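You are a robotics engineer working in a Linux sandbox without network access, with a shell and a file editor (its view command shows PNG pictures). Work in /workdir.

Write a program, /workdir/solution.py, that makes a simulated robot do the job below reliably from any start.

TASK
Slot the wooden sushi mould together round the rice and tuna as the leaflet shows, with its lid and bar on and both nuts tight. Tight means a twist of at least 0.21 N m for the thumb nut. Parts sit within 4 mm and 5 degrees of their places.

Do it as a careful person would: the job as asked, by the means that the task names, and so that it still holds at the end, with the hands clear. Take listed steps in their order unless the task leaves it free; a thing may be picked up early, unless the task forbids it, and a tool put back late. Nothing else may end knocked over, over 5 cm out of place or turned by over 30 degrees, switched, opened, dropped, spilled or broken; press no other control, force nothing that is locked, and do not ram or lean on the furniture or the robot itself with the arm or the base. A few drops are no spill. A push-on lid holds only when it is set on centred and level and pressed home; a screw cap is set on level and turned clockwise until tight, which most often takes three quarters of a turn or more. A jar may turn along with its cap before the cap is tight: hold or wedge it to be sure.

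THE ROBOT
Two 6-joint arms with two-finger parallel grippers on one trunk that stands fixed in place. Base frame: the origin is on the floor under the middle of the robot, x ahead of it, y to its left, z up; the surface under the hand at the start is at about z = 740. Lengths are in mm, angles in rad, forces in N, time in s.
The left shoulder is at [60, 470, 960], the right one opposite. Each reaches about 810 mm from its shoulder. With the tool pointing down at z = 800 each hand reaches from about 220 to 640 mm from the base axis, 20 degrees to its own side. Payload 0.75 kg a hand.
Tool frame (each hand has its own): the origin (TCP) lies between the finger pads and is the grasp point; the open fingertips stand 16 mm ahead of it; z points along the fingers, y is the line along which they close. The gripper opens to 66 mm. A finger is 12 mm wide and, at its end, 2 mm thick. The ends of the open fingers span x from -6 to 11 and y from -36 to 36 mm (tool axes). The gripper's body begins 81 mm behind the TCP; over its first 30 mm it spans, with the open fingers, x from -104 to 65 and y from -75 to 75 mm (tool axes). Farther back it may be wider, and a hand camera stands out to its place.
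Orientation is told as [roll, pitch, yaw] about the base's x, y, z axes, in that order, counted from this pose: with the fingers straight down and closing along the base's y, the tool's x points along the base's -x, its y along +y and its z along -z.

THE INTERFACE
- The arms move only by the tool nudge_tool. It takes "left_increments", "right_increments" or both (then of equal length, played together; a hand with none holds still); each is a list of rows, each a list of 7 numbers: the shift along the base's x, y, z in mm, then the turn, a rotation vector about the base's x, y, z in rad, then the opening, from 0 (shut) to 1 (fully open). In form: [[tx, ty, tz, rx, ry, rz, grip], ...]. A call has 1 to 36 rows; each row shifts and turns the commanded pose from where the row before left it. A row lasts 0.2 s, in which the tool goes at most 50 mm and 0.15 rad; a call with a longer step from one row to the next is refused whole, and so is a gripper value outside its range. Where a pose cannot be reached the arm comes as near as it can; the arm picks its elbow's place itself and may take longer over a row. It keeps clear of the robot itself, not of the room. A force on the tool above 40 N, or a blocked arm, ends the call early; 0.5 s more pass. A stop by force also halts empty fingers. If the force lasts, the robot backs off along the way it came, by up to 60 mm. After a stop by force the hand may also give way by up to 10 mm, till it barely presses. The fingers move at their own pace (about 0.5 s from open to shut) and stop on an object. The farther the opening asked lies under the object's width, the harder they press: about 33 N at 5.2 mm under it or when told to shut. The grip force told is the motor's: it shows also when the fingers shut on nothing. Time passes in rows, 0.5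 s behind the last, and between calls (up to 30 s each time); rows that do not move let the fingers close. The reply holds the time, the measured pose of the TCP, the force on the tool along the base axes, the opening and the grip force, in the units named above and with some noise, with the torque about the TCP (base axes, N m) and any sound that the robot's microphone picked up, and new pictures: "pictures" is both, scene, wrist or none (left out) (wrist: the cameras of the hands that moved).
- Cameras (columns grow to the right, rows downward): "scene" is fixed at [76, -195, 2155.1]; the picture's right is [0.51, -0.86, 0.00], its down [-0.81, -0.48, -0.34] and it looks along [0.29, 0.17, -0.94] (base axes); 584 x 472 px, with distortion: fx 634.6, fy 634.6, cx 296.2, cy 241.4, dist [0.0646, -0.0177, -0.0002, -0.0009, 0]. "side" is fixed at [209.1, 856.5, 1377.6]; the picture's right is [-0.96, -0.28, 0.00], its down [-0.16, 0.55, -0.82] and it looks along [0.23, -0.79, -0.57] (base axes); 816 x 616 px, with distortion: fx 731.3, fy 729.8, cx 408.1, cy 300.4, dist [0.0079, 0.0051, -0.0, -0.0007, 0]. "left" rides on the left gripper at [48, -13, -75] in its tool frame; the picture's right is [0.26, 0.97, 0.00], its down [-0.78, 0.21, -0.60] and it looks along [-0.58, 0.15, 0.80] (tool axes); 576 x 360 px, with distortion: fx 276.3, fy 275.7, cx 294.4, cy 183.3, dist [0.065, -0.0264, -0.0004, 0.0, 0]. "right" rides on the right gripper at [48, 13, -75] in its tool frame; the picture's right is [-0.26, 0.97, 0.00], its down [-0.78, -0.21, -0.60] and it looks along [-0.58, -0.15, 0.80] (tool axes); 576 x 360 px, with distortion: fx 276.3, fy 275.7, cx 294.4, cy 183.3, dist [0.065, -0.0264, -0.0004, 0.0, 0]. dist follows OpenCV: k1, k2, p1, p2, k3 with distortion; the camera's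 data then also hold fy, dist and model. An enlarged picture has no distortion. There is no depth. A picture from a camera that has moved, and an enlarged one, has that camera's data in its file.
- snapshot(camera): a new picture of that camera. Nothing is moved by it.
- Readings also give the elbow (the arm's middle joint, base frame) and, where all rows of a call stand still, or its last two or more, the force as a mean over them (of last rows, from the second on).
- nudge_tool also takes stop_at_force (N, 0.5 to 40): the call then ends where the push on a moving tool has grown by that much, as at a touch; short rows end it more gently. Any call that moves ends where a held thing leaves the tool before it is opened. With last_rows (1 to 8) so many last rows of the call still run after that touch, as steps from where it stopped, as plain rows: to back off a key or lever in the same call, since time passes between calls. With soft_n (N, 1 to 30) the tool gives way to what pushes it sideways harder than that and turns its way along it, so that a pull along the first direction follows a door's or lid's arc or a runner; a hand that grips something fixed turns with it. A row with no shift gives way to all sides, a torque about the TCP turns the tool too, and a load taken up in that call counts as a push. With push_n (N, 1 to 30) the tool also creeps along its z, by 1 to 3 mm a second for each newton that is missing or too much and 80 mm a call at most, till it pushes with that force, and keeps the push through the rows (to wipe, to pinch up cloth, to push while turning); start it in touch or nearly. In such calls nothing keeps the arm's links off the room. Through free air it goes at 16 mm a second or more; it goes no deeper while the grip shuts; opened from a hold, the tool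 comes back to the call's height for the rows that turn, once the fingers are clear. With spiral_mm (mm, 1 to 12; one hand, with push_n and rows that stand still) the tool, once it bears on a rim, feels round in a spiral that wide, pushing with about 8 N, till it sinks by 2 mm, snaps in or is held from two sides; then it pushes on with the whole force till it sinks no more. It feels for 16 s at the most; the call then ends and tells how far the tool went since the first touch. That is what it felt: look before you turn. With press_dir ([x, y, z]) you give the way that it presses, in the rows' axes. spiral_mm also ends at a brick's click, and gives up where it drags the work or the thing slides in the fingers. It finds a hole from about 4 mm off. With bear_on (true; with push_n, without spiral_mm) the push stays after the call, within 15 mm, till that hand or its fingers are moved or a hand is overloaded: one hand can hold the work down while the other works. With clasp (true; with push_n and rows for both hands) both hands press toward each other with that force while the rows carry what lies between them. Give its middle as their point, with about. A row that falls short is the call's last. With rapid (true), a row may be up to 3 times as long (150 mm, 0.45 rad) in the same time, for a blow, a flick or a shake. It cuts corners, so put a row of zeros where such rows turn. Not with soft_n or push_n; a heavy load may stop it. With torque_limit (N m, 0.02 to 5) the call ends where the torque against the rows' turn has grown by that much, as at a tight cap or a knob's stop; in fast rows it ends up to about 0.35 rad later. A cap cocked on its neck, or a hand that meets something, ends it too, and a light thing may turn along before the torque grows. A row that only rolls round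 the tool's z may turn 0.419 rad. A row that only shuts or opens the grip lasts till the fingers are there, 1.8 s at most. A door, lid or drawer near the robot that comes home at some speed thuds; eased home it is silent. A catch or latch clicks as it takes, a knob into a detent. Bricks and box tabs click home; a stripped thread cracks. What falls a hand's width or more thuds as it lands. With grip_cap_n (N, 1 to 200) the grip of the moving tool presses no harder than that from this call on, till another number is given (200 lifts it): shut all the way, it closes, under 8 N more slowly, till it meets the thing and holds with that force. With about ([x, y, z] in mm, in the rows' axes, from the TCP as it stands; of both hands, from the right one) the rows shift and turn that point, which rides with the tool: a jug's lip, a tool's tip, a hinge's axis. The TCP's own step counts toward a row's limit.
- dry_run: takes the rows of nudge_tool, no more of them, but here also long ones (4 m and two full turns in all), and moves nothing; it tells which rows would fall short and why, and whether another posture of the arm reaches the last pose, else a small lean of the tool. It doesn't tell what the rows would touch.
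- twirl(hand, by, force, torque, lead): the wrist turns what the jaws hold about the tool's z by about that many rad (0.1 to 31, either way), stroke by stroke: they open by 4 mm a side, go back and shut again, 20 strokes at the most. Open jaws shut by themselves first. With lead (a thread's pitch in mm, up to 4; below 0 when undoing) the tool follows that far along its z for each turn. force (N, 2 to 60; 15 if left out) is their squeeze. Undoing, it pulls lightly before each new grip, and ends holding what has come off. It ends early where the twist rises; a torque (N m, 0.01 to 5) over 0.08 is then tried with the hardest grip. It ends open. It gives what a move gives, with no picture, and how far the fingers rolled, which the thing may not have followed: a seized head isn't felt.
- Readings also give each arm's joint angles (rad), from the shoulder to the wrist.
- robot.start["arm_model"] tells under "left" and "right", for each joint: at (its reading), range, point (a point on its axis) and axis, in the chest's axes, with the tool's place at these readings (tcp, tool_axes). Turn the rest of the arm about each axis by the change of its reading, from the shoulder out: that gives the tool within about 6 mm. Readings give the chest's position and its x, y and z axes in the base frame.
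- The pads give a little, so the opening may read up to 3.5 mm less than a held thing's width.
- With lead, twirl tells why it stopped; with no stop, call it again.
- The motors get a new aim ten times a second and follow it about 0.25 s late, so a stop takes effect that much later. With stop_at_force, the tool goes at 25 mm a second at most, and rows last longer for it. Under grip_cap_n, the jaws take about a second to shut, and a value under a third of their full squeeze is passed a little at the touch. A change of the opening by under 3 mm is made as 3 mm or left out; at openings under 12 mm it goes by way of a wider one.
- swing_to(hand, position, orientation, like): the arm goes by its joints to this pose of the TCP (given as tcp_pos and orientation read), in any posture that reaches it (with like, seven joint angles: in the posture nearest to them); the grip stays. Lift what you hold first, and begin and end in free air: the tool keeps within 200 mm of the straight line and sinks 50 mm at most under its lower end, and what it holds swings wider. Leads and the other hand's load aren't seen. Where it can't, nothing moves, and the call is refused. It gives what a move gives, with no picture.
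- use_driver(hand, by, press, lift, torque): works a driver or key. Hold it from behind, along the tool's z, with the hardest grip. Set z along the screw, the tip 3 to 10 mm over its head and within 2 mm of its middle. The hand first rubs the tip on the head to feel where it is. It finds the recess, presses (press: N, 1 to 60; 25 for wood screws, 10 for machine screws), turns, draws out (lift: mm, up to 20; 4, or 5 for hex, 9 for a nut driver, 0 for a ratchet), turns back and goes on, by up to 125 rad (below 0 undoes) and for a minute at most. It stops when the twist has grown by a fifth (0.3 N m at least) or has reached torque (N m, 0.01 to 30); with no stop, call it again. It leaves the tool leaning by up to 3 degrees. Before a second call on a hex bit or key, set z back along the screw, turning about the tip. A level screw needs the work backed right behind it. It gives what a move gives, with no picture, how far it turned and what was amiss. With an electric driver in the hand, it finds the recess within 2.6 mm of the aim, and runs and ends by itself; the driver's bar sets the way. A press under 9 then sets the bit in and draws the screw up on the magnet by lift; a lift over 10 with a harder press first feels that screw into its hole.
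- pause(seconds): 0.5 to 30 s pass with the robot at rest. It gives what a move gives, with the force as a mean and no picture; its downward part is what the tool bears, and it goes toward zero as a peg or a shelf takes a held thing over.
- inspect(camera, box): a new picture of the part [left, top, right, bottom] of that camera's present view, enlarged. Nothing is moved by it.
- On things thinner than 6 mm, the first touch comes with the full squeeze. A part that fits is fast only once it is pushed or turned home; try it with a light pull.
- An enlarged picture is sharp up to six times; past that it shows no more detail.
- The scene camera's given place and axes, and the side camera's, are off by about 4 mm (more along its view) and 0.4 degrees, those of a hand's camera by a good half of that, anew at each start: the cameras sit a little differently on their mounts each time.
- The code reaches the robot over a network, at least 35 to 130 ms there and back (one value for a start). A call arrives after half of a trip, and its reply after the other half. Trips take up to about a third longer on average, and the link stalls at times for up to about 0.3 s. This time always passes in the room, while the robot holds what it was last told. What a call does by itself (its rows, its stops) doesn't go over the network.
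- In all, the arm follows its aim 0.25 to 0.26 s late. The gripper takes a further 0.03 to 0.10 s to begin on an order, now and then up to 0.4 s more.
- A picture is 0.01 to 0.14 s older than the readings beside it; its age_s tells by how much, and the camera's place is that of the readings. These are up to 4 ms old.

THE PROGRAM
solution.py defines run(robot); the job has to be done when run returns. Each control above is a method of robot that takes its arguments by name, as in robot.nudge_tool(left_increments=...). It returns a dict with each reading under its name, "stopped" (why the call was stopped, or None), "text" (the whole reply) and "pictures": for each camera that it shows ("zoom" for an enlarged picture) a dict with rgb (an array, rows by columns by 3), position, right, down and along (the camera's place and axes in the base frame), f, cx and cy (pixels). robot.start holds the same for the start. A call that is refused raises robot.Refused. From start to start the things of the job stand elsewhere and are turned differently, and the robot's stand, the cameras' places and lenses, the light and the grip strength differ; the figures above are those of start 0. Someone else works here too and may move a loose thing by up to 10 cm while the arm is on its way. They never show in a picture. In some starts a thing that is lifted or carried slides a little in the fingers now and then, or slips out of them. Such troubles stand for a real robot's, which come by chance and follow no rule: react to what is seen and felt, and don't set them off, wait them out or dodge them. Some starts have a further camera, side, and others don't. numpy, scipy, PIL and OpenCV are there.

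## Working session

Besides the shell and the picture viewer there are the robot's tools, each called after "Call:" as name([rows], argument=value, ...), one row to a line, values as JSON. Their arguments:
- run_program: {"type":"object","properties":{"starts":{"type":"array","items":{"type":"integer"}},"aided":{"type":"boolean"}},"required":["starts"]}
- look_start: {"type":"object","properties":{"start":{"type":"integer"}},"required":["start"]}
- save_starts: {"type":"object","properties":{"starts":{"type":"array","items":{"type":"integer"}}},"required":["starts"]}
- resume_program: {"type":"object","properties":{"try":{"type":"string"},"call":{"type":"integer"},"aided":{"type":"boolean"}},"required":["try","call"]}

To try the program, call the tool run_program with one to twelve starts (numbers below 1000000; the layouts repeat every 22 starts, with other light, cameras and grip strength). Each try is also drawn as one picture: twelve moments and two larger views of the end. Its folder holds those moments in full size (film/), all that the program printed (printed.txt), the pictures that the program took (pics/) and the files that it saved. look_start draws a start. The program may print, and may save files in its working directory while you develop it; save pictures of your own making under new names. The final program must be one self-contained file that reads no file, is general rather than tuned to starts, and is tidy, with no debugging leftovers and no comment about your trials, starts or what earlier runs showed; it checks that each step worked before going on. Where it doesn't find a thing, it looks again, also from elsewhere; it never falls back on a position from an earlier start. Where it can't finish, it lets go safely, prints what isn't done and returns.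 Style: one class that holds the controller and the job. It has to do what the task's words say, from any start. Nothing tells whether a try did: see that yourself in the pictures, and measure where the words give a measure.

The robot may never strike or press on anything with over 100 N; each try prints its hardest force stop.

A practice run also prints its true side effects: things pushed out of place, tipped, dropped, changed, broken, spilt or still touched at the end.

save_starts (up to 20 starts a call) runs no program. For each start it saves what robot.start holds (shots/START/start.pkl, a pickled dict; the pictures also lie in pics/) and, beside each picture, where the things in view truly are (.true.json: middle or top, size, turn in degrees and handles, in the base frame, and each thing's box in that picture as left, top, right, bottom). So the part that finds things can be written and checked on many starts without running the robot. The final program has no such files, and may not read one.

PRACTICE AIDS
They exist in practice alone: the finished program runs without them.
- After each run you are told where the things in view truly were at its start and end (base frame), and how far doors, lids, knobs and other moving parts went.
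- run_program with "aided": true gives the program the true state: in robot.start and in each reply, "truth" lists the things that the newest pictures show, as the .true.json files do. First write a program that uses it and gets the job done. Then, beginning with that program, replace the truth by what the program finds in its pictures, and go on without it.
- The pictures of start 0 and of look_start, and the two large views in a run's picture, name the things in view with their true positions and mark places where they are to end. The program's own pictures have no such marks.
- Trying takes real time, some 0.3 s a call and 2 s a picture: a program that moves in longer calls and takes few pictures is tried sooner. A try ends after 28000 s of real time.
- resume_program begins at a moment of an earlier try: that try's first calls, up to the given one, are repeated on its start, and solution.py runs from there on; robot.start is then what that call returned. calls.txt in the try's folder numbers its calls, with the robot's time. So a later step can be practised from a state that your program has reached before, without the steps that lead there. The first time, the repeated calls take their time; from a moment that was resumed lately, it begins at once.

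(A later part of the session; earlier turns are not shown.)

```bash
cd /workdir && cat dev/src/f_handle.py
```

```text
    # -------------------------------------------------------------- choosing a grasp

    def strain(self, arm, hand, grace=0):
        """A cost for how far the arm must stretch or fold to have its hand at this pose."""
        away = norm(apply(hand, WRIST) - arm.shoulder)
        return np.inf if away > STRETCH + grace else (max(away - 520, 300 - away, 0) / 30) ** 2

    def feasible(self, arm, hand, gap, obstacles, margin=1.5):
        """Whether the joints allow this pose with some play, and the arm touches nothing there."""
        angles, (least, most) = self.aim(arm, hand), arm.chain.limits.T
        return ((np.minimum(angles - least, most - angles) > (0.2, 0.05, 0.3, 0.3, 0.2, 0.25)).all() and angles[4] > 0.3
                and self.room(arm, angles, gap, obstacles) > margin)

    def fittings(self, arm, hold, seat):
        """The seat in each of the turns in which a part that is held so could go into it, with a cost."""
        if abs(hold[0, 3]) > 50 or seat.kind == 'nut' and hold[2, 2] > -0.997:
            return []
        goals = [seat.goal @ pose(turn=Z * spin) for spin in spins(seat.kind)]
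        base = self.where(self.base)
        costs = [self.strain(arm, lifted(base @ goal @ hold, seat.hover + 10)) for goal in goals]
        return [(cost, Record(**{**vars(seat), 'on': self.base, 'goal': goal, 'step': seat}))
                for cost, goal in zip(costs, goals) if cost < np.inf]

    def drop(self, seat, hold):
        """From how high a part that is held so must be let go, for the fingertips to stay above the seat's floor."""
        return max(seat.floor - apply(seat.goal @ hold, fingers(12).probes)[:, 2].min(), 0)

    def fits_in(self, arm, part, seat, hold, margin=1.5):
        """Whether the hand has room to let go of the part at this seat."""
        hand = self.where(seat.on) @ lifted(seat.goal, self.drop(seat, hold)) @ hold
        return self.feasible(arm, hand, HOLDS[part.name].width + RELEASE, self.obstacles(part), margin)

    def plan(self, part, seat):
        """The arm and grasp that take the part to its seat, or failing that, nearer to it."""
        frame, options = self.where(part), []
        for arm, grasp in itertools.product(self.arms, grasps(part.name)):
            cost = grasp.cost + self.strain(arm, frame @ grasp.askew)
            if cost < np.inf:
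                options += [(cost + more, arm, grasp, goal)
                            for more, goal in [(DETOUR, None), *self.fittings(arm, grasp.square, seat)]]
        obstacles = self.obstacles()
        takes = functools.lru_cache(maxsize=None)(
            lambda arm, grasp: self.feasible(arm, frame @ grasp.askew, HOLDS[part.name].width + OPENING, obstacles))
        for cost, arm, grasp, goal in sorted(options, key=lambda option: option[0]):
            if takes(arm, grasp) and (goal is None or self.fits_in(arm, part, goal, grasp.square)):
                self.log('PLAN', part.name, arm.name, 'cost', round(cost, 1), 'direct' if goal is not None else 'DETOUR', grasp.square[:3, 3], 'pitch', np.arccos(-grasp.square[2, 2]).round(2), 'roll', grasp.roll)
                return arm, grasp
        raise Setback(f'no hand can take the {part.name}')

    # -------------------------------------------------------------- taking and setting down

    def close_in(self, arm, part, hold, gap):
        """Brings the open fingers round a part, looking on the way; hold is the hand's pose in the part's frame."""
        def hand(rise=0):
            return lifted(self.where(part) @ hold, rise)

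        def check():
            if not self.sight(arm.camera, part, NUDGED):
                self.lose(part)
                self.search_all(arm.camera)
                raise Setback(f'the {part.name} is not where it was')

        self.set_grip(arm, FULL_GAP)
        self.travel(arm, hand(90))
        check()
        if self.strain(arm, hand(), 6) == np.inf or not self.feasible(arm, hand(), gap, self.obstacles(), -1):
            raise Setback(f'the {part.name} has to be taken another way')
        self.set_grip(arm, gap)
        self.travel(arm, hand(50))
        self.glide(arm, hand(25), 25 * Z)
        check()
        for attempt in range(6):
            self.glide(arm, hand(), 25 * Z, learn=0.006)
            check()
            miss = np.abs((self.where(arm) - hand())[:3, 3])
            self.log('  close_in', (self.where(arm) - hand())[:3, 3])
            if (miss < np.array([1.5, 1.5, 0.8]) * (1 + attempt / 4)).all():
                return
            if attempt and miss[2] > 5:
                break
        raise Setback(f'the fingers do not get round the {part.name}')

    def slide_doubt(self, arm):
        across = carried(self.relation(arm, arm.held)[0])
        return across @ SLID @ across.T

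    def holding(self, arm):
        return arm.gap > HOLDS[arm.held.name].width - 6

    def check_hold(self, arm, around=None):
        """Makes sure that the part is still in the fingers, and looks whether it has slid there; False if unseen.

        Given points to look at, the other hand's camera looks too.
        """
        part = arm.held
        if not self.holding(arm):
            raise Setback(f'the {part.name} is not in the fingers')
        seen = [self.sight(arm.camera, part, self.slide_doubt(arm))]
        if around is not None:
            seen.append(self.sight(self.other(arm).camera, part, self.slide_doubt(arm), around))
        self.log('  hold', seen, arm.gap, offset(np.eye(4), pose(turn=DOWN) @ self.relation(part, arm)[0]) * np.repeat((1, 57.3), 3))
        return any(seen)

    def pick(self, arm, part, grasp):
        hold = HOLDS[part.name]
        self.close_in(arm, part, grasp.askew, hold.width + OPENING)
        self.set_grip(arm, 0, hold.squeeze)
        arm.held, part.model, part.seat = part, SQUEEZED.get(part.name, part.model), None
        self.attach(part, arm)
        # The fingers bring the part into their middle and square it.
        x, y, _ = part.rest[:3, :3].T
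        square = Rotation.align_vectors([Y * np.sign(y[1])], [y])[0].as_matrix() if part.name != 'nut' else np.eye(3)
        part.rest = pose(FINGERTIP, square) @ pose(-FINGERTIP) @ part.rest
        part.rest[1, 3] = 0
        across = carried(part.rest)
        self.loosen(part, across @ spread(0.6, (0.8, 0.8, 0.5)) @ across.T * (1 + 30 * abs(grasp.roll)) ** 2)
        self.go(arm, lifted(self.where(arm), 35), pace=5)
        self.check_hold(arm)
        self.look(arm.camera)

    def inspect_work(self, arm, part):
        """Looks at a part that was just let go through both hands' cameras; True if one of them finds it."""
        return any([self.sight(self.other(arm).camera, part, SETTLED, self.corners([part], 35)),
                    self.sight(arm.camera, part, SETTLED)])

    def carrying(self, arm, seat, rise=0.0):
        """The hand's pose at which the part that it holds is this high over the seat."""
        return self.where(seat.on) @ lifted(seat.goal, rise) @ self.relation(arm.held, arm)[0]

    def astray(self, part, seat, rise=0.0):
        """How far each corner of the part is from its place, along the axes of what it is to sit on."""
        return apply(self.relation(seat.on, part)[0], part.model.box) - apply(lifted(seat.goal, rise), part.model.box)

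    def align(self, arm, seat):
        """Holds the part right over its seat."""
        part, lead = arm.held, self.where(seat.on)[:3, :3] @ seat.lead
        for attempt in range(12):
            if not self.glide(arm, self.carrying(arm, seat, seat.hover), lead, learn=0.008 if attempt else 0.02):
                raise Setback(f'the {part.name} has met something over its place')
            limit = seat.fit * (1 + attempt / 8)
            first = np.abs(self.astray(part, seat, seat.hover)).max(0)
            if attempt % 4 == 0 or first[:2].max() < limit:
                self.check_hold(arm, self.corners([part], 35))
                miss = np.abs(self.astray(part, seat, seat.hover)).max(0)
                self.log('  align', attempt, first, miss)
                if miss[:2].max() < limit and miss[2] < 3:
                    return

    def lower(self, arm, seat, bottom):
        """Lowers the part from its hover in short steps, and wiggles it where it is held up."""
        def lag():
            miss = self.astray(arm.held, seat, rise)
            self.log('  lower', round(rise), miss.mean(0), np.abs(miss).max(0), self.reply[arm.name + '_contact_force'])
            return miss[:, 2].mean()

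        for rise in np.linspace(seat.hover, bottom, int((seat.hover - bottom) / 5) + 2)[1:]:
            self.go(arm, self.carrying(arm, seat, rise), pace=2.0, learn=0)
            if lag() < 2.2 or not seat.entry:
                self.learn(arm, 0.005 * (rise > seat.entry))
            elif not any(self.wiggle(arm, self.carrying(arm, seat, rise - radius), radius) and lag() < 2.2
                         for radius in (1.5, 2.5, 3.5)):
                break

    def let_go(self, arm, parent):
        """Opens the fingers and lifts the hand off."""
        part, arm.held = arm.held, None
        part.model = MODELS[part.name]
        self.attach(part, parent)
        self.set_grip(arm, HOLDS[part.name].width + (OPENING if HOLDS[part.name].width > 20 else RELEASE))
        self.go(arm, lifted(self.where(arm), 45), pace=5)
        self.set_grip(arm, FULL_GAP)
        self.loosen(part, spread(1, 1))

    def set_down(self, arm, seat):
        """Sets the part into its seat and lets go of it."""
        part = arm.held
        self.travel(arm, pose(self.where(seat.on)[:3, :3] @ seat.lead) @ self.carrying(arm, seat, seat.hover + 5))
        self.loosen(part, self.slide_doubt(arm) / 50)
        self.check_hold(arm, self.corners([self.base, part]))
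        part.seat = seat if seat.step else None
        for _ in range(3):
            self.align(arm, seat)
            bottom = self.drop(seat, self.relation(part, arm)[0])
            self.lower(arm, seat, bottom)
            self.loosen(part, self.slide_doubt(arm) / 50)
            seen, miss = self.check_hold(arm, self.corners([part], 35)), self.astray(part, seat).mean(0)
            self.log('  down', miss, np.abs(self.astray(part, seat)).max(0))
            self.film(part)
            if not seat.step or seen and miss[2] < max(bottom + 2.5, seat.entry - 5) and norm(miss[:2]) < 4:
                break
            self.go(arm, self.carrying(arm, seat, seat.hover + 5), pace=4, learn=0)
        else:
            raise Setback(f'the {part.name} does not go in')
        self.let_go(arm, seat.on)
        found = self.inspect_work(arm, part)
        self.log('  RELEASED', part.name, found, offset(seat.goal, self.relation(seat.on, part)[0]) * np.repeat((1, 57.3), 3))
        if not found:
            raise Setback(f'the {part.name} is not where it was let go')

    def pressing(self, part, along):
        """An arm, and its pose with the shut fingertips on the part's top, at most so far along it."""
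        options, obstacles = [], self.obstacles(part)
        for arm, share, spin, pitch in itertools.product(self.arms, (1, 0.5, 0), spins('bar'), np.linspace(-0.6, 0.6, 9)):
            tips = pinch((share * along, 0, HOLDS[part.name].top + 5 * abs(pitch)), spin, pitch)
            hand = self.where(part) @ tips @ pose(-FINGERTIP)
            far = norm(offset(self.where(arm), hand) * np.repeat((1, 60), 3))
            options.append((self.strain(arm, hand) + 4 * pitch ** 2 + 8 * (1 - share) + far / 40, arm, hand))
        for cost, arm, hand in sorted(options, key=lambda option: option[0]):
            if cost < np.inf and self.feasible(arm, hand, 0, obstacles, 4):
                return arm, hand
        raise Setback(f'no hand can press the {part.name} home')

    def press_home(self, part):
        """Presses a part that stands proud in its seat down with the shut fingers."""
        for depth in (5, 9, 13, 17):
            miss = offset(part.seat.goal, self.relation(self.base, part)[0])
            if self.astray(part, part.seat)[:, 2].max() < 1.3:
                return
            arm, hand = self.pressing(part, HOLDS[part.name].reach * np.clip(-miss[4] / 0.012, -1, 1))
            self.watch(self.other(arm))
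            self.set_grip(arm, 0)
            self.travel(arm, lifted(hand, 30))
            self.glide(arm, lifted(hand, 3), 20 * Z)
            pressed = pose(self.where(part)[:3, 0] * np.clip(-3 * miss[0], -4, 4) - Z * (depth + miss[2])) @ hand
            self.go(arm, pressed, pace=2.0, learn=0)
            self.log('  press', depth, (self.where(arm) - hand)[:3, 3], self.reply[arm.name + '_contact_force'])
            self.wiggle(arm, pressed, 2.0)
            self.log('  press', (self.where(arm) - hand)[:3, 3], self.reply[arm.name + '_contact_force'])
            self.go(arm, lifted(hand, 45), pace=6)
            self.set_grip(arm, FULL_GAP)
            self.loosen(part, spread((1, 0.4, 1 + abs(miss[2])), 1))
            found = self.inspect_work(arm, part)
            self.log('  PRESSED', part.name, found, offset(part.seat.goal, self.relation(self.base, part)[0]) * np.repeat((1, 57.3), 3))
            if not found:
                raise Setback(f'the {part.name} is not where it was pressed')

    def spots(self, part):
        """Level places for a part, as (what it stands on, pose there): for a nut the fitted bar, else board and table."""
        turns = [pose(turn=Z * turn) for turn in spins('nut')]
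        for bar in self.parts:
            if (bar.name, part.name) == ('bar', 'nut') and bar.done:
                return [(bar, pose((x, 0, bar.model.high[2])) @ turn) for x in range(-60, 61, 20) for turn in turns]
        found, edge = [], self.board.model.high
        for x, y, turn in itertools.product(range(-500, 501, 25), range(-250, 126, 25), turns):
            corners = np.abs(apply(turn, part.model.box) + (x, y, 0))[:, :2]
            if (corners < edge[:2] - 8).all() or (corners > edge[:2] + 8).all(0).any():
                found.append((self.board, pose((x, y, edge[2] * (corners < edge[:2]).all())) @ turn))
        return found

    def free_spot(self, arm, seat):
        """A seat for putting the held part down, from where a hand can take it on well to this one."""
        part, hold, options = arm.held, self.relation(arm.held, arm)[0], []
        above = lifted(self.where(self.base) @ seat.goal, seat.hover) @ pose(turn=DOWN)
        next_arm = min(self.arms, key=lambda each: norm(apply(above, WRIST) - each.shoulder) - 70 * (each is arm))
        spots, now = self.spots(part), self.where(arm)
        on, under = spots[0][0], self.where(spots[0][0])
        for _, goal in spots:
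            hand = under @ goal @ hold
            options.append((self.strain(arm, hand) + 2 * self.strain(next_arm, under @ goal @ pose(turn=DOWN), 150)
                            + norm(hand[:3, 3] - now[:3, 3]) / 100 + (1 - hand[:3, 1] @ now[:3, 1]), goal))
        others = [(each.model, self.where(each)) for each in self.parts if each not in (part, self.board, on)]
        others += [(DECK, np.eye(4)), *self.clips]
        for cost, goal in sorted(options, key=lambda option: option[0]):
            back, room = inverse(under @ goal), 22 if on is self.board else 10
            spot = Record(on=on, goal=goal, step=None, entry=0, hover=8, lead=25 * Z, fit=room / 4, floor=0)
            if (cost < np.inf and all(separation(part.model, model, back @ frame) > room for model, frame in others)
                    and self.fits_in(arm, part, spot, hold)):
                self.log('  spot', (under @ goal)[:3, 3], cost)
                return spot
        raise Setback(f'there is no room to put the {part.name} down')

    def fitting(self, arm, seat):
        """The seat, turned the way that suits the hand's present hold; None if no way does."""
        hold = self.relation(arm.held, arm)[0]
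        for _, turned in sorted(self.fittings(arm, hold, seat), key=lambda option: option[0]):
            if self.fits_in(arm, arm.held, turned, hold, -2):
                return turned
        return None

    # -------------------------------------------------------------- bringing the base within reach

    def base_is_ready(self):
        """Whether the base lies flat on the table, before the board and along it."""
        flat = self.relation(self.board, self.base)[0]
        beyond = apply(flat, self.base.model.box)[:, 1].max() - self.board.model.low[1]
        self.log('ready?', beyond, flat[:3, 3], np.degrees(rotvec(flat)))
        return -35 < beyond < -1 and abs(flat[1, 0]) < 0.15

    def route(self):
        """Poses in which the base slides off the board, to lie before it and along it, past the other parts."""
        board, flat = self.where(self.board), self.relation(self.board, self.base)[0]
        deck = strung(np.array([DECK.high[0], -400, 0]), np.array([DECK.high[0], 400, 0]))[::4]
        points = [apply(self.where(part), part.model.probes[::3]) for part in self.parts
                  if part not in (self.base, self.board)]
        points = apply(inverse(board), np.concatenate([deck, *points])) @ (1, 1j, 0)
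        start, share = np.r_[flat[:2, 3], 150 * heading(flat[:, 0])], np.linspace(0, 1, 17)[:, None]
        middle, front = apply(inverse(board), (270, -30, 0))[0], self.board.model.low[1] - self.base.model.high[1] - 12
        bends, routes = np.c_[3 * share * (1 - share) ** 2, 3 * share ** 2 * (1 - share)], []
        for turn in [each for each in (-np.pi, 0, np.pi) if abs(150 * each - start[2]) < 300]:
            genes, scatter = np.zeros(7), np.full(7, 40.0)
            for _ in range(6):
                tries = genes + scatter * self.random.standard_normal((120, 7))
                ends = np.array([middle, front, 150 * turn]) + tries[:, None, 6:] * X
                paths = start + share * (ends - start) + bends @ tries[:, :6].reshape(-1, 2, 3)
                local = (points - paths @ [[1], [1j], [0]]) * np.exp(-1j * paths[..., 2:] / 150)
                gaps = np.maximum(abs(local.real) - self.base.model.high[0], abs(local.imag) - self.base.model.high[1])
                costs = (((15 - gaps.min(2)).clip(0) ** 2).sum(1) / 30 + norm(np.diff(paths, axis=1)).sum(1) / 40
                         + (tries[:, 6] / 25) ** 2 + np.diff(paths[..., 1]).clip(0).sum(1) / 10)
                best = np.argsort(costs)[:15]
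                genes, scatter = tries[best].mean(0), tries[best].std(0) + 3
                routes.append((costs[best[0]], paths[best[0]], gaps[best[0]].min(1)))
        cost, path, gaps = min(routes, key=lambda route: route[0])
        self.log('route', cost, gaps.round(), path[0], path[-1])
        tilt = rotvec(pose(turn=-Z * start[2] / 150) @ flat)
        return [board @ pose((x, y, flat[2, 3] * left), Z * turn / 150) @ pose(turn=tilt * left)
                for (x, y, turn), left in zip(path, 1 - share[:, 0])]

    def post_holds(self, frames, facing):
        """Each hand's pose on a post, in the base's frame, that is good at all these poses of the base; or None."""
        found, obstacles = {}, [self.obstacles(self.base) + [(self.base.model, frame)] for frame in frames]
        for arm in self.arms:
            holds = [(4 * pitch ** 2, pinch((POST * arm.side * facing, 0, 66), spin, pitch))
                     for spin in spins('nut') for pitch in np.linspace(-0.8, 0.8, 9)]
            holds = [(cost + max(self.strain(arm, frame @ hold) for frame in frames), hold) for cost, hold in holds]
            for cost, hold in sorted(holds, key=lambda option: option[0]):
                if cost == np.inf:
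                    return None
                angles = np.array([self.aim(arm, frame @ hold) for frame in frames])
                if np.ptp(angles[:, 5]) < 3 and all(self.feasible(arm, frame @ hold, 45, near, 8)
                                                    for frame, near in zip(frames, obstacles)):
                    found[arm] = hold
                    self.log('post', arm.name, cost, np.arccos(-hold[2, 2]))
                    obstacles = [near + self.arm_solids(arm, each) for near, each in zip(obstacles, angles)]
                    break
            else:
                return None
        return found

    def slide_base(self):
        """Slides the base by its two posts toward where both hands reach all of it, as far as one grasp serves."""
        route = self.route()
        facing = np.sign(route[-1][1, 0])
        for count in (17, 11, 7, 4):
            holds = self.post_holds([route[0], route[count // 2], route[count - 1]], facing)
            if holds:
                break
        else:
            raise Setback('the hands cannot take the posts of the base')
        route = route[:count]
        self.log('stage', count)
        for arm in self.arms:
            self.close_in(arm, self.base, holds[arm], 45)
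        for arm in self.arms:
            self.set_grip(arm, 0)
        self.log('posts', [arm.gap for arm in self.arms])
        if min(arm.gap for arm in self.arms) < 12:
            raise Setback('a hand has missed its post')
        holds = {arm: self.relation(self.base, arm)[0] for arm in self.arms}
        posts = np.array([holds[arm][:3, 3] for arm in self.arms])
        lead, last = np.zeros(3), {arm: arm.angles for arm in self.arms}
        for frame in [*route[1:], *[route[-1]] * 3]:
            drawn = pose(frame[:3, 3] + lead * (1, 1, 0), Z * lead[2]) @ pose(turn=frame[:3, :3])
            paths = {arm: np.linspace(last[arm], self.aim(arm, self.reachable(arm, drawn @ holds[arm]), last[arm]), 5)[1:]
                     for arm in self.arms}
            if not self.send({arm: self.commands(arm, path) for arm, path in paths.items()}):
                break
            last = {arm: path[-1] for arm, path in paths.items()}
            wanted, hands = apply(frame, posts), np.array([self.where(arm)[:3, 3] for arm in self.arms])
            miss = np.r_[(wanted - hands).mean(0)[:2], wrap(heading(wanted[0] - wanted[1]) - heading(hands[0] - hands[1]))]
            lead = (lead + 0.6 * miss).clip((-40, -40, -0.25), (40, 40, 0.25))
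            self.log('  slide', miss * (1, 1, 57.3), (wanted - hands)[:, 2], lead * (1, 1, 57.3), [self.reply[arm.name + '_contact_force'] for arm in self.arms])
        self.send({arm: self.commands(arm, [arm.angles] * 3) for arm in self.arms})
        frame = pose(-np.r_[miss[:2], 0]) @ frame @ pose(turn=Z * (np.pi * (frame[1, 0] < 0) - miss[2]))
        self.place(self.base, self.board, inverse(self.where(self.board)) @ frame, spread(5, 2))
        for arm in self.arms:
            self.set_grip(arm, 45)
        for arm in self.arms:
            self.go(arm, lifted(self.where(arm), 95), pace=10)
            self.set_grip(arm, FULL_GAP)
        for arm in self.arms:
            self.watch(arm)
        for camera in (self.scene, self.left.camera, self.right.camera):
            self.look(camera, self.corners([self.base]))
```

```bash
cd /workdir && cat dev/src/g_job.py; cat dev/exp5.py dev/tools.py dev/seg.sh dev/ed.py dev/v.py
```

```text
    # -------------------------------------------------------------- the nuts

    def round_nut(self, arm, nut, roll, rise=0.0):
        """The hand's pose round a nut on its stud, with the wrist rolled so far clockwise from its middle."""
        hand = self.where(self.base) @ pinch(nut.seat.step.goal[:3, 3] + Z * (FINGERTIP[2] + 0.5 + rise), 0, 0)
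        return hand @ pose(turn=Z * (roll - self.clockwise(arm)[5] * self.aim(arm, hand)[5]))

    def clockwise(self, arm):
        """The change of the joints that rolls the hand clockwise by one rad."""
        return np.eye(6)[5] * np.sign(forward(arm.chain, arm.angles)[1][5, 5])

    def roll(self, arm, by, **options):
        path = arm.target + np.outer(np.linspace(0, by, int(abs(by) / 0.135) + 2)[1:], self.clockwise(arm))
        return self.follow(arm, list(path), 0, **options)

    def grip_nut(self, arm, nut, roll, squeeze):
        """Centres the fingers on the nut, so that they do not push the mould, and shuts them."""
        for attempt in range(6):
            hand = self.round_nut(arm, nut, roll)
            miss = np.abs((self.where(arm) - hand)[:3, 3])
            self.log('  centre', miss)
            if (miss < np.array([0.7, 0.7, 1.5]) * (1 + attempt / 4)).all():
                break
            self.glide(arm, hand, 15 * Z, learn=0.008)
        self.set_grip(arm, 0, squeeze)
        if not 26 < arm.gap < 32:
            raise Setback('the fingers do not hold the nut')

    def twist(self, arm):
        return abs(np.dot(self.reply[arm.name + '_moment'], arm.reading[:3, 2]))

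    def bears_twist(self, arm):
        """Twists the gripped nut on in small steps; True as soon as it stands a tight nut's twist."""
        for _ in range(14):
            self.follow(arm, [arm.target + 0.014 * self.clockwise(arm)] * 3, 0)
            twists = [self.twist(arm)]
            while np.mean(twists) > TIGHT and len(twists) < 3:
                self.take(self.robot.pause(seconds=0.5))
                twists.append(self.twist(arm))
            self.log('    twist', np.round(twists, 2).tolist(), round(arm.angles[5], 3))
            if np.mean(twists) > TIGHT:
                return True
        return False

    def screw_tight(self, nut):
        """Turns a nut down in strokes until it resists, and then tries its twist with the hardest grip."""
        arm = min(self.arms, key=lambda each: self.strain(each, self.round_nut(each, nut, 0), 100))
        gap, resists = HOLDS['nut'].width + OPENING, 0
        self.watch(self.other(arm))
        self.set_grip(arm, gap)
        self.travel(arm, self.round_nut(arm, nut, -STROKE, 35))
        self.look(arm.camera)
        for stroke in range(24):
            if resists:
                self.grip_nut(arm, nut, 0.2 * resists - STROKE, 200)
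                if self.bears_twist(arm):
                    break
                resists -= 1
                self.set_grip(arm, gap)
                self.roll(arm, -0.4)
                continue
            self.grip_nut(arm, nut, -STROKE, 22)
            resists = 0 if self.roll(arm, 2 * STROKE, torque_limit=0.15) else 3
            self.log('STROKE', stroke, resists, round(arm.angles[5], 2), arm.gap, self.twist(arm), self.reply[arm.name + '_contact_force'])
            self.set_grip(arm, gap)
            if resists:
                self.go(arm, lifted(self.where(arm), 40))
                self.travel(arm, self.round_nut(arm, nut, 0.2 * resists - STROKE, 35))
                self.look(arm.camera)
            else:
                self.roll(arm, -2 * STROKE)
        else:
            raise Setback('the nut does not get tight')
        self.set_grip(arm, gap)
        self.go(arm, lifted(self.where(arm), 45))
        self.set_grip(arm, FULL_GAP)
        nut.seat.goal = lifted(nut.seat.step.goal, -THREAD)
        self.place(nut, self.base, lifted(nut.seat.goal, THREAD / 3), spread((0.3, 0.3, THREAD / 2), 0.3))
        found = self.inspect_work(arm, nut)
        self.log('TIGHT', found, self.relation(self.base, nut)[0][:3, 3])

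    # -------------------------------------------------------------- taking stock

    def tour(self, arm, stops):
        """Looks at the table through the hand's camera, from so many places."""
        places = [(450, 0, 2.2), (520, 300, 2.9), (380, 280, 1.0), (300, 0, 1.6), (600, 120, 2.6), (620, 450, 3.1),
                  (450, 480, 3.1), (280, 400, 2.4), (270, 180, 1.2)]
        for x, y, azimuth in places[stops]:
            self.stand_by(arm, self.view_pose(arm, np.array([x, y * arm.side, TABLE + 20]), arm.side * azimuth, 1.0, 360))
            yield
        self.park(arm)

    def survey(self):
        """Checks where the parts are with the arms out of the way, and searches for those that are not."""
        for arm in self.arms:
            self.park(arm)
        top = [part for part in map(self.occupant, SEATS) if part and part.done][-1:]
        for part in [part for part in self.parts if part is not self.board and (not part.done or part in top)]:
            if part.parent not in self.lost and not self.sight(
                    self.scene, part, SETTLED if part.seat else NUDGED, self.corners([part], 60)):
                self.lose(part)
        for _ in range(2):
            if self.lost:
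                self.search_all(self.scene, np.array([[x, y, TABLE] for x in (190, 740) for y in (-600, 600)]))
        if self.board in self.lost:
            raise Setback('the board is not to be seen')

    def calibrate(self):
        """Learns each arm's errors from how the parts look through its camera."""
        for arm in self.arms:
            self.find_fingertips(arm, self.photograph(arm.camera))
            for _ in self.tour(arm, slice(3)):
                self.look(arm.camera)
            self.log(arm.name, self.state[arm.bias] * 57.3, 'doubt', np.sqrt(np.diag(self.doubt)[arm.bias]) * 57.3)
        self.clips = [(part.model, self.where(part)) for part in self.parts if 'wall' in part.name]
        self.calibrated = True

    def find_all(self):
        """Sees to it that the place of every part is known, looking from elsewhere if need be."""
        self.survey()
        if not self.calibrated:
            self.calibrate()
        for arm in self.arms:
            for _ in self.tour(arm, slice(None)) if self.lost else ():
                self.search_all(arm.camera)
                if not self.lost:
                    break

    def free_hands(self):
        """Puts down what a hand holds, notes what has slipped from it, and lifts the hands clear."""
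        for arm in self.arms:
            part = arm.held
            if part and self.holding(arm):
                self.go(arm, lifted(self.where(arm), 30), pace=4)
                self.set_down(arm, self.free_spot(arm, self.next_seat()))
            elif part:
                arm.held, part.model = None, MODELS[part.name]
                if part.seat and np.abs(self.astray(part, part.seat)[:, :2]).max() < 15:
                    self.place(part, self.base, part.seat.goal, SETTLED / 4)
                else:
                    self.lose(part)
        for arm in self.arms:
            if self.where(arm)[2, 3] < TABLE + 180:
                self.set_grip(arm, min(arm.gap + RELEASE, FULL_GAP))
                self.go(arm, lifted(self.where(arm), 60))

    # -------------------------------------------------------------- the job

    def occupant(self, seat):
        return next((part for part in self.parts if part.seat and part.seat.step is seat), None)

    def next_seat(self):
        return next((seat for seat in SEATS if not (self.occupant(seat) and self.occupant(seat).done)), None)

    def install(self, seat):
        """Takes the nearest part that suits the seat into it, or to where it can be taken better."""
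        place = (self.where(self.base) @ seat.goal)[:3, 3]
        loose = [part for part in self.parts if part.name == seat.kind and not part.seat]
        if not loose:
            raise Setback(f'the {seat.kind} is not to be found')
        part = min(loose, key=lambda each: norm(self.where(each)[:3, 3] - place))
        arm, grasp = self.plan(part, seat)
        self.watch(self.other(arm))
        self.pick(arm, part, grasp)
        self.set_down(arm, self.fitting(arm, seat) or self.free_spot(arm, seat))

    def finish(self, part, tries):
        """Makes a part that is in its seat fast; one that sits badly counts as loose again."""
        if part.name == 'nut':
            self.screw_tight(part)
        elif part.name in ('long wall', 'end wall', 'bar'):
            self.press_home(part)
        miss = np.abs(self.astray(part, part.seat)).max(0)
        part.done = miss[:2].max() < min(part.seat.slack + 0.2 * tries, 3.5) and miss[2] < 3.5
        self.log('FINISH', part.name, part.done, miss)
        if not part.done and part.name != 'nut':
            part.seat = None

    def assemble(self):
        """Goes through the steps that are left."""
        if self.base in self.lost:
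            raise Setback('the base is not to be found')
        for _ in range(4):
            if not any(part.seat for part in self.parts) and not self.base_is_ready():
                self.slide_base()
        self.mark('ready')
        while seat := self.next_seat():
            self.tries[seat] += 1
            if self.tries[seat] > 16:
                raise Setback(f'the {seat.kind} will not sit right')
            if self.occupant(seat):
                self.finish(self.occupant(seat), self.tries[seat] - 2)
                self.mark(f'seat{SEATS.index(seat)}')
            else:
                self.install(seat)

    def mark(self, *a):
        pass

    def work(self):
        """Does the job; after a setback it frees its hands, takes stock and goes on."""
        for arm in self.arms:
            self.anchor(arm)
        for _ in range(20):
            try:
                self.free_hands()
                self.find_all()
                self.assemble()
                break
            except (Setback, self.robot.Refused) as setback:
                print(f'Setback: {setback}.')
                self.log('SETBACK', setback)
                self.mark('setback%d' % _)
                if max(self.tries.values(), default=0) > 16:
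                    break
        for _ in range(3):
            with contextlib.suppress(Setback, self.robot.Refused):
                self.free_hands()
                for arm in self.arms:
                    self.park(arm)
                break
        left = SEATS[SEATS.index(self.next_seat()):] if self.next_seat() else []
        print(f'Not done: {", ".join(seat.kind for seat in left)}.' if left else 'The mould is together and both nuts are tight.')


def run(robot):
    MouldBuilder(robot).work()
from tools import *
def run(robot):
    b=begin(robot)
    try: b.work()
    except Exception: b.log(traceback.format_exc()); print(traceback.format_exc()[-200:])
    b.flush()
import sys; sys.path.insert(0,'/workdir/dev')
from main import *
import main
from mont import mont
import pickle,time,os,io,traceback
np.set_printoptions(precision=1,suppress=True,linewidth=200)
KIND={'mould base':'base','rice bar':'rice','tuna slice':'tuna','long wall':'long wall','end wall':'end wall','mould lid':'lid','clamp bar':'bar','thumb nut':'nut','black cutting board':'board'}
def truepose(t):
    k=KIND[t['name']]; yaw=np.radians(t['yaw'])
    if k=='board' and np.sin(yaw)>0: yaw+=np.pi
    T=pose(t['centre'],[0,0,yaw])@pose(-MODELS[k].middle)
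    if k=='board': T[2,3]=740
    return T
def dots(im,px,cols,k):
    for u,c in zip((px+.5)*k-.5,cols):
        if abs(u).max()<1e4: cv2.circle(im,(int(u[0]*16),int(u[1]*16)),int(11*k),c,-1,cv2.LINE_AA,4)
def canvas(v,k=1.5): return cv2.resize(v.rgb[:,:,::-1],None,fx=k,fy=k,interpolation=cv2.INTER_CUBIC)
def drawfit(im,v,edges,fit,k=1.5):
    dots(im,np.concatenate([project(v,apply(f,e[:,:3])) for f,e in zip(fit.frames,edges)]),[(0,255,0) if f>.35 else (255,0,255) for f in fit.found],k)
def deg(x): x=np.array(x,float); x[...,3:]*=57.3; return x
SHARED={**{('m',k):v for k,v in MODELS.items()},**{('q',k):v for k,v in SQUEEZED.items()},**{('s',i):v for i,v in enumerate(SEATS)}}
class P(pickle.Pickler):
    ids={id(v):k for k,v in SHARED.items()}
    def persistent_id(self,o): return self.ids.get(id(o))
class U(pickle.Unpickler):
    def persistent_load(self,k): return SHARED[tuple(k)]
def load(f,robot=None,cls=None):
    d,extra=U(open(f,'rb')).load(); b=(cls or Logged).__new__(cls or Logged); vars(b).update(d); b.robot=robot; b.im=None
    return b,extra
class Counting:
    def __init__(s,r): s.r=r; s.n=0; s.start=r.start; s.Refused=r.Refused
    def __getattr__(s,k):
        if k=='truth': return None
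        def f(**kw):
            s.n+=1; r=getattr(s.r,k)(**kw)
            if r.get('truth'): s.truth=r['truth']
            return r
        return f
class Logged(MouldBuilder):
    n=0; im=None; quiet=False
    def log(self,*a):
        if self.quiet: return
        with open('log.txt','a') as f: print(f"[{self.reply.get('time',0):.0f}]",*[round(x,2) if isinstance(x,float) else x for x in a],file=f)
    def save(self,f,extra=None):
        os.makedirs(os.path.dirname(f),exist_ok=True)
        d={k:v for k,v in vars(self).items() if k not in('robot','im')}; d['reply']={k:v for k,v in self.reply.items() if k!='pictures'}
        P(open(f,'wb')).dump((d,extra))
    def mark(self,name): self.flush(); self.save(f'state/{name}.pkl'); self.log('MARK',name,'call',self.robot.n)
    def flush(self):
        if self.im is not None:
            os.makedirs('fit',exist_ok=True); cv2.imwrite(f'fit/{self.n:03d}_{self.cam}.jpg',self.im); self.im=None; self.log('    pic',self.n,self.cam,*self.txt)
    def photograph(self,camera,points=None):
        self.flush(); v=super().photograph(camera,points); self.n+=1; self.im=canvas(v); self.cam=camera.name; self.txt=[]
        self.save(f'look/{self.n:03d}.pkl',(camera.name,{k:x for k,x in vars(v).items() if k!='image'})); return v
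    def note(self,view,camera,parts,frames,edges,fit):
        if self.im is None: return
        drawfit(self.im,view,edges,fit); self.txt+=[f'{p.name[:3]}{s*100:.0f}/{len(e)}' for p,s,e in zip(parts,fit.support,edges)]+['|']
    def look(self,*a,**k):
        r=super().look(*a,**k); self.flush(); return r
    def reconsider(self,view,camera,part,doubt):
        T=self.where(part); self.shifted=0; r=super().reconsider(view,camera,part,doubt)
        if self.shifted>1: self.log('  SHIFTED',camera.name,part.name,deg(offset(T,self.where(part))))
        return r
    def loosen(self,node,doubt): self.shifted=getattr(self,'shifted',0)+1; super().loosen(node,doubt)
    def sight(self,camera,part,*a,**k):
        r=super().sight(camera,part,*a,**k); self.txt+=[self.versus(part)]; self.flush(); return r
    def versus(self,part):
        T=getattr(self.robot,'truth',None) or []; B=[t for t in T if t['name']=='mould base']; c=apply(self.where(part),part.model.middle)
        P=sorted([t for t in T if KIND.get(t['name'])==part.name],key=lambda t:norm(c-t['centre']))
        if not P: return ''
        if B and part is not self.base: self.gauge=apply(self.where(self.base),self.base.model.middle)-B[0]['centre']
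        return f"ERR{c-P[0]['centre']-getattr(self,'gauge',0)} yaw {np.degrees(wrap(heading(self.where(part)[:,0])-np.radians(P[0]['yaw']),np.pi)):.1f} tilt {np.degrees(np.arccos(min(1,self.where(part)[2,2]))):.1f}/{P[0]['tilt']}"
    def take(self,reply):
        super().take(reply); t=reply['text']
        if reply['stopped'] or 'out of reach' in t: self.log('STOP',reply['stopped'],t[-200:].replace('\n',' / ') if not reply['stopped'] else '')
        for k in reply:
            if 'sound' in k or 'heard' in k: self.log('SOUND',reply[k])
    def kind(self,k): return [p for p in self.parts if p.name==k]
    def film(self,part,half=110):
        if not getattr(self,'side',None): return
        v=self.side; p=apply(inverse(v.frame),apply(self.where(part),part.model.middle)); u=project(v,p); h=half*v.f/p[2]
        box=np.clip([u[0]-h*1.32,u[1]-h,u[0]+h*1.32,u[1]+h],0,np.r_[v.size,v.size])
        try: im=self.robot.inspect(camera='side',box=[int(x) for x in box])['pictures']['zoom']['rgb']
        except Exception: return
        os.makedirs('side',exist_ok=True); cv2.imwrite(f"side/{self.reply['time']:04.0f}.jpg",im[:,:,::-1])
def begin(robot):
    b=Logged(Counting(robot))
    if 'side' in robot.start['pictures']: b.side=make_view(robot.start['pictures']['side']); b.side.image=b.side.rgb=None
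    return b
def lookview(extra):
    v=extra[1]; return make_view(dict(rgb=v['rgb'],right=v['frame'][:3,0],down=v['frame'][:3,1],along=v['frame'][:3,2],position=v['frame'][:3,3],f=v['f'],cx=v['centre'][0],cy=v['centre'][1]))
def why(b,arm,hand,gap,obstacles):
    q=b.aim(arm,hand); names={id(v):k for k,v in MODELS.items()}; names.update({id(DECK):'deck',id(DESK):'desk'})
    S=b.arm_solids(arm,q,fingers(round(gap),True))[:3]
    r=min((separation(m,o,inverse(f)@g)-4*(n!='fing'),n,names.get(id(o),'arm')) for n,(m,f) in zip(('fing','body','link'),S) for o,g in obstacles)
    return q.round(2).tolist(),round(r[0],1),r[1:]
#!/bin/bash
# seg.sh RUN t0 t1 [grep -v pattern]
awk -v a=$2 -v b=$3 '{t=substr($1,2)+0} t>=a&&t<=b' /workdir/runs/$1/log.txt | grep -Ev "${4:-zzzz}" | sed -E -e 's/  +/ /g' -e 's/pic ([0-9]+) ([a-z]+) .*\| (.*)\| (.*)\| ERR/p\1 \2 \3\4 ERR/' -e 's/STOP time.*stopped/STOP/' | cut -c1-${5:-130}
def sub(f,a,b):
    f='/workdir/dev/'+f; s=open(f).read(); assert s.count(a)==1,(f,s.count(a),a); open(f,'w').write(s.replace(a,b))
def swap(f,start,end,new):
    f='/workdir/dev/'+f; s=open(f).read(); a=s.index(start); b=s.index(end,a+1) if end else len(s); open(f,'w').write(s[:a]+new+s[b:])
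A='src/a_geometry.py';B='src/b_vision.py';C='src/c_models.py';D='src/d_estimate.py';M='src/e_motion.py';H='src/f_handle.py';J='src/g_job.py'
import sys; sys.path.insert(0,'/workdir/dev')
from tools import *
# v.py RUN cols width n1 n2 ... [c:l,t,r,b fractions]
run=sys.argv[1]; ims=[];L=[]; crop=None
for a in sys.argv[4:]:
    if a.startswith('c:'): crop=[float(x) for x in a[2:].split(',')]; continue
    if a.startswith('r'): b,e=load(f'/workdir/runs/{run}/look/{int(a[1:]):03d}.pkl'); im=cv2.resize(e[1]['rgb'][:,:,::-1],None,fx=1.5,fy=1.5,interpolation=cv2.INTER_CUBIC)
    elif a.startswith('s'):
        import glob; f=min(glob.glob(f'/workdir/runs/{run}/side/*.jpg'),key=lambda f:abs(int(f[-8:-4])-int(a[1:]))); im=cv2.imread(f)
    else:
        import glob; im=cv2.imread(glob.glob(f'/workdir/runs/{run}/fit/{int(a):03d}_*')[0])
    if crop: h,w=im.shape[:2]; im=im[int(crop[1]*h):int(crop[3]*h),int(crop[0]*w):int(crop[2]*w)]
    ims.append(im); L.append(a)
mont(ims,int(sys.argv[2]),int(sys.argv[3]),labels=L)
```

```bash
cd /workdir && grep -n "MARK\|RELEASED\|FINISH\|PRESSED\|SETBACK" runs/027_start17/log.txt | cut -c1-150 | head -50
```

```text
141:[152] MARK ready call 96
174:[205]   RELEASED rice True [-0.6 -1.1  0.8 -0.1 -0.1 -0.6]
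175:[205] FINISH rice False [0.9 1.8 1. ]
176:[205] MARK seat0 call 130
209:[256]   RELEASED rice True [-0.4 -0.2  1.1 -0.2  0.7  0.2]
210:[256] FINISH rice True [0.5 0.4 2.1]
211:[256] MARK seat0 call 165
248:[321]   RELEASED tuna True [-1.4 -0.1  0.3 -0.5  0.8  1.1]
249:[321] FINISH tuna True [1.8 0.8 1. ]
250:[321] MARK seat1 call 204
277:[361]   RELEASED tuna True [ 1.7  0.4  0.3 -1.2 -0.9 -0.5]
278:[361] FINISH tuna True [2.  1.  1.4]
279:[361] MARK seat2 call 232
311:[420]   RELEASED long wall True [-0.6  0.8  4.  -0.1  0.2  0. ]
317:[438]   PRESSED long wall True [-1.   0.3  0.3 -0.1 -0.5  0.1]
323:[457]   PRESSED long wall True [-1.2 -0.1 -0.1 -0.5 -1.2  0.2]
329:[475]   PRESSED long wall True [-0.8 -0.4 -0.1 -1.2 -1.2 -0. ]
335:[494]   PRESSED long wall True [-0.1  0.2  0.  -0.3  0.2 -0.2]
336:[494] FINISH long wall True [0.1 0.9 0.4]
337:[494] MARK seat3 call 303
368:[548]   RELEASED long wall True [-0.3  0.4  3.6 -0.2 -0.2 -0.1]
374:[566]   PRESSED long wall True [ 0.2  0.  -0.7 -0.2  0.1  0.3]
375:[566] FINISH long wall True [0.3 0.8 1. ]
376:[566] MARK seat4 call 347
419:[632]   RELEASED end wall True [ 0.5  2.1 10.5 -0.3  0.4  0.1]
425:[652]   PRESSED end wall True [ 0.2  2.5  0.9  0.3 -0.4 -0.6]
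426:[652] FINISH end wall False [3.  0.3 1.3]
427:[652] MARK seat5 call 401
428:[652] SETBACK no hand can take the end wall
429:[652] MARK setback0 call 401
440:[676] MARK ready call 413
441:[676] SETBACK no hand can take the end wall
442:[676] MARK setback1 call 413
451:[676] MARK ready call 421
452:[676] SETBACK no hand can take the end wall
453:[676] MARK setback2 call 421
462:[676] MARK ready call 429
463:[676] SETBACK no hand can take the end wall
464:[676] MARK setback3 call 429
473:[676] MARK ready call 437
474:[676] SETBACK no hand can take the end wall
475:[676] MARK setback4 call 437
484:[676] MARK ready call 445
485:[676] SETBACK no hand can take the end wall
486:[676] MARK setback5 call 445
495:[676] MARK ready call 453
496:[676] SETBACK no hand can take the end wall
497:[676] MARK setback6 call 453
506:[676] MARK ready call 461
507:[676] SETBACK no hand can take the end wall
```

```bash
cd /workdir && python dev/v.py 027_start17 2 780 159 160 r159 r160
```

```text
(no output)
```

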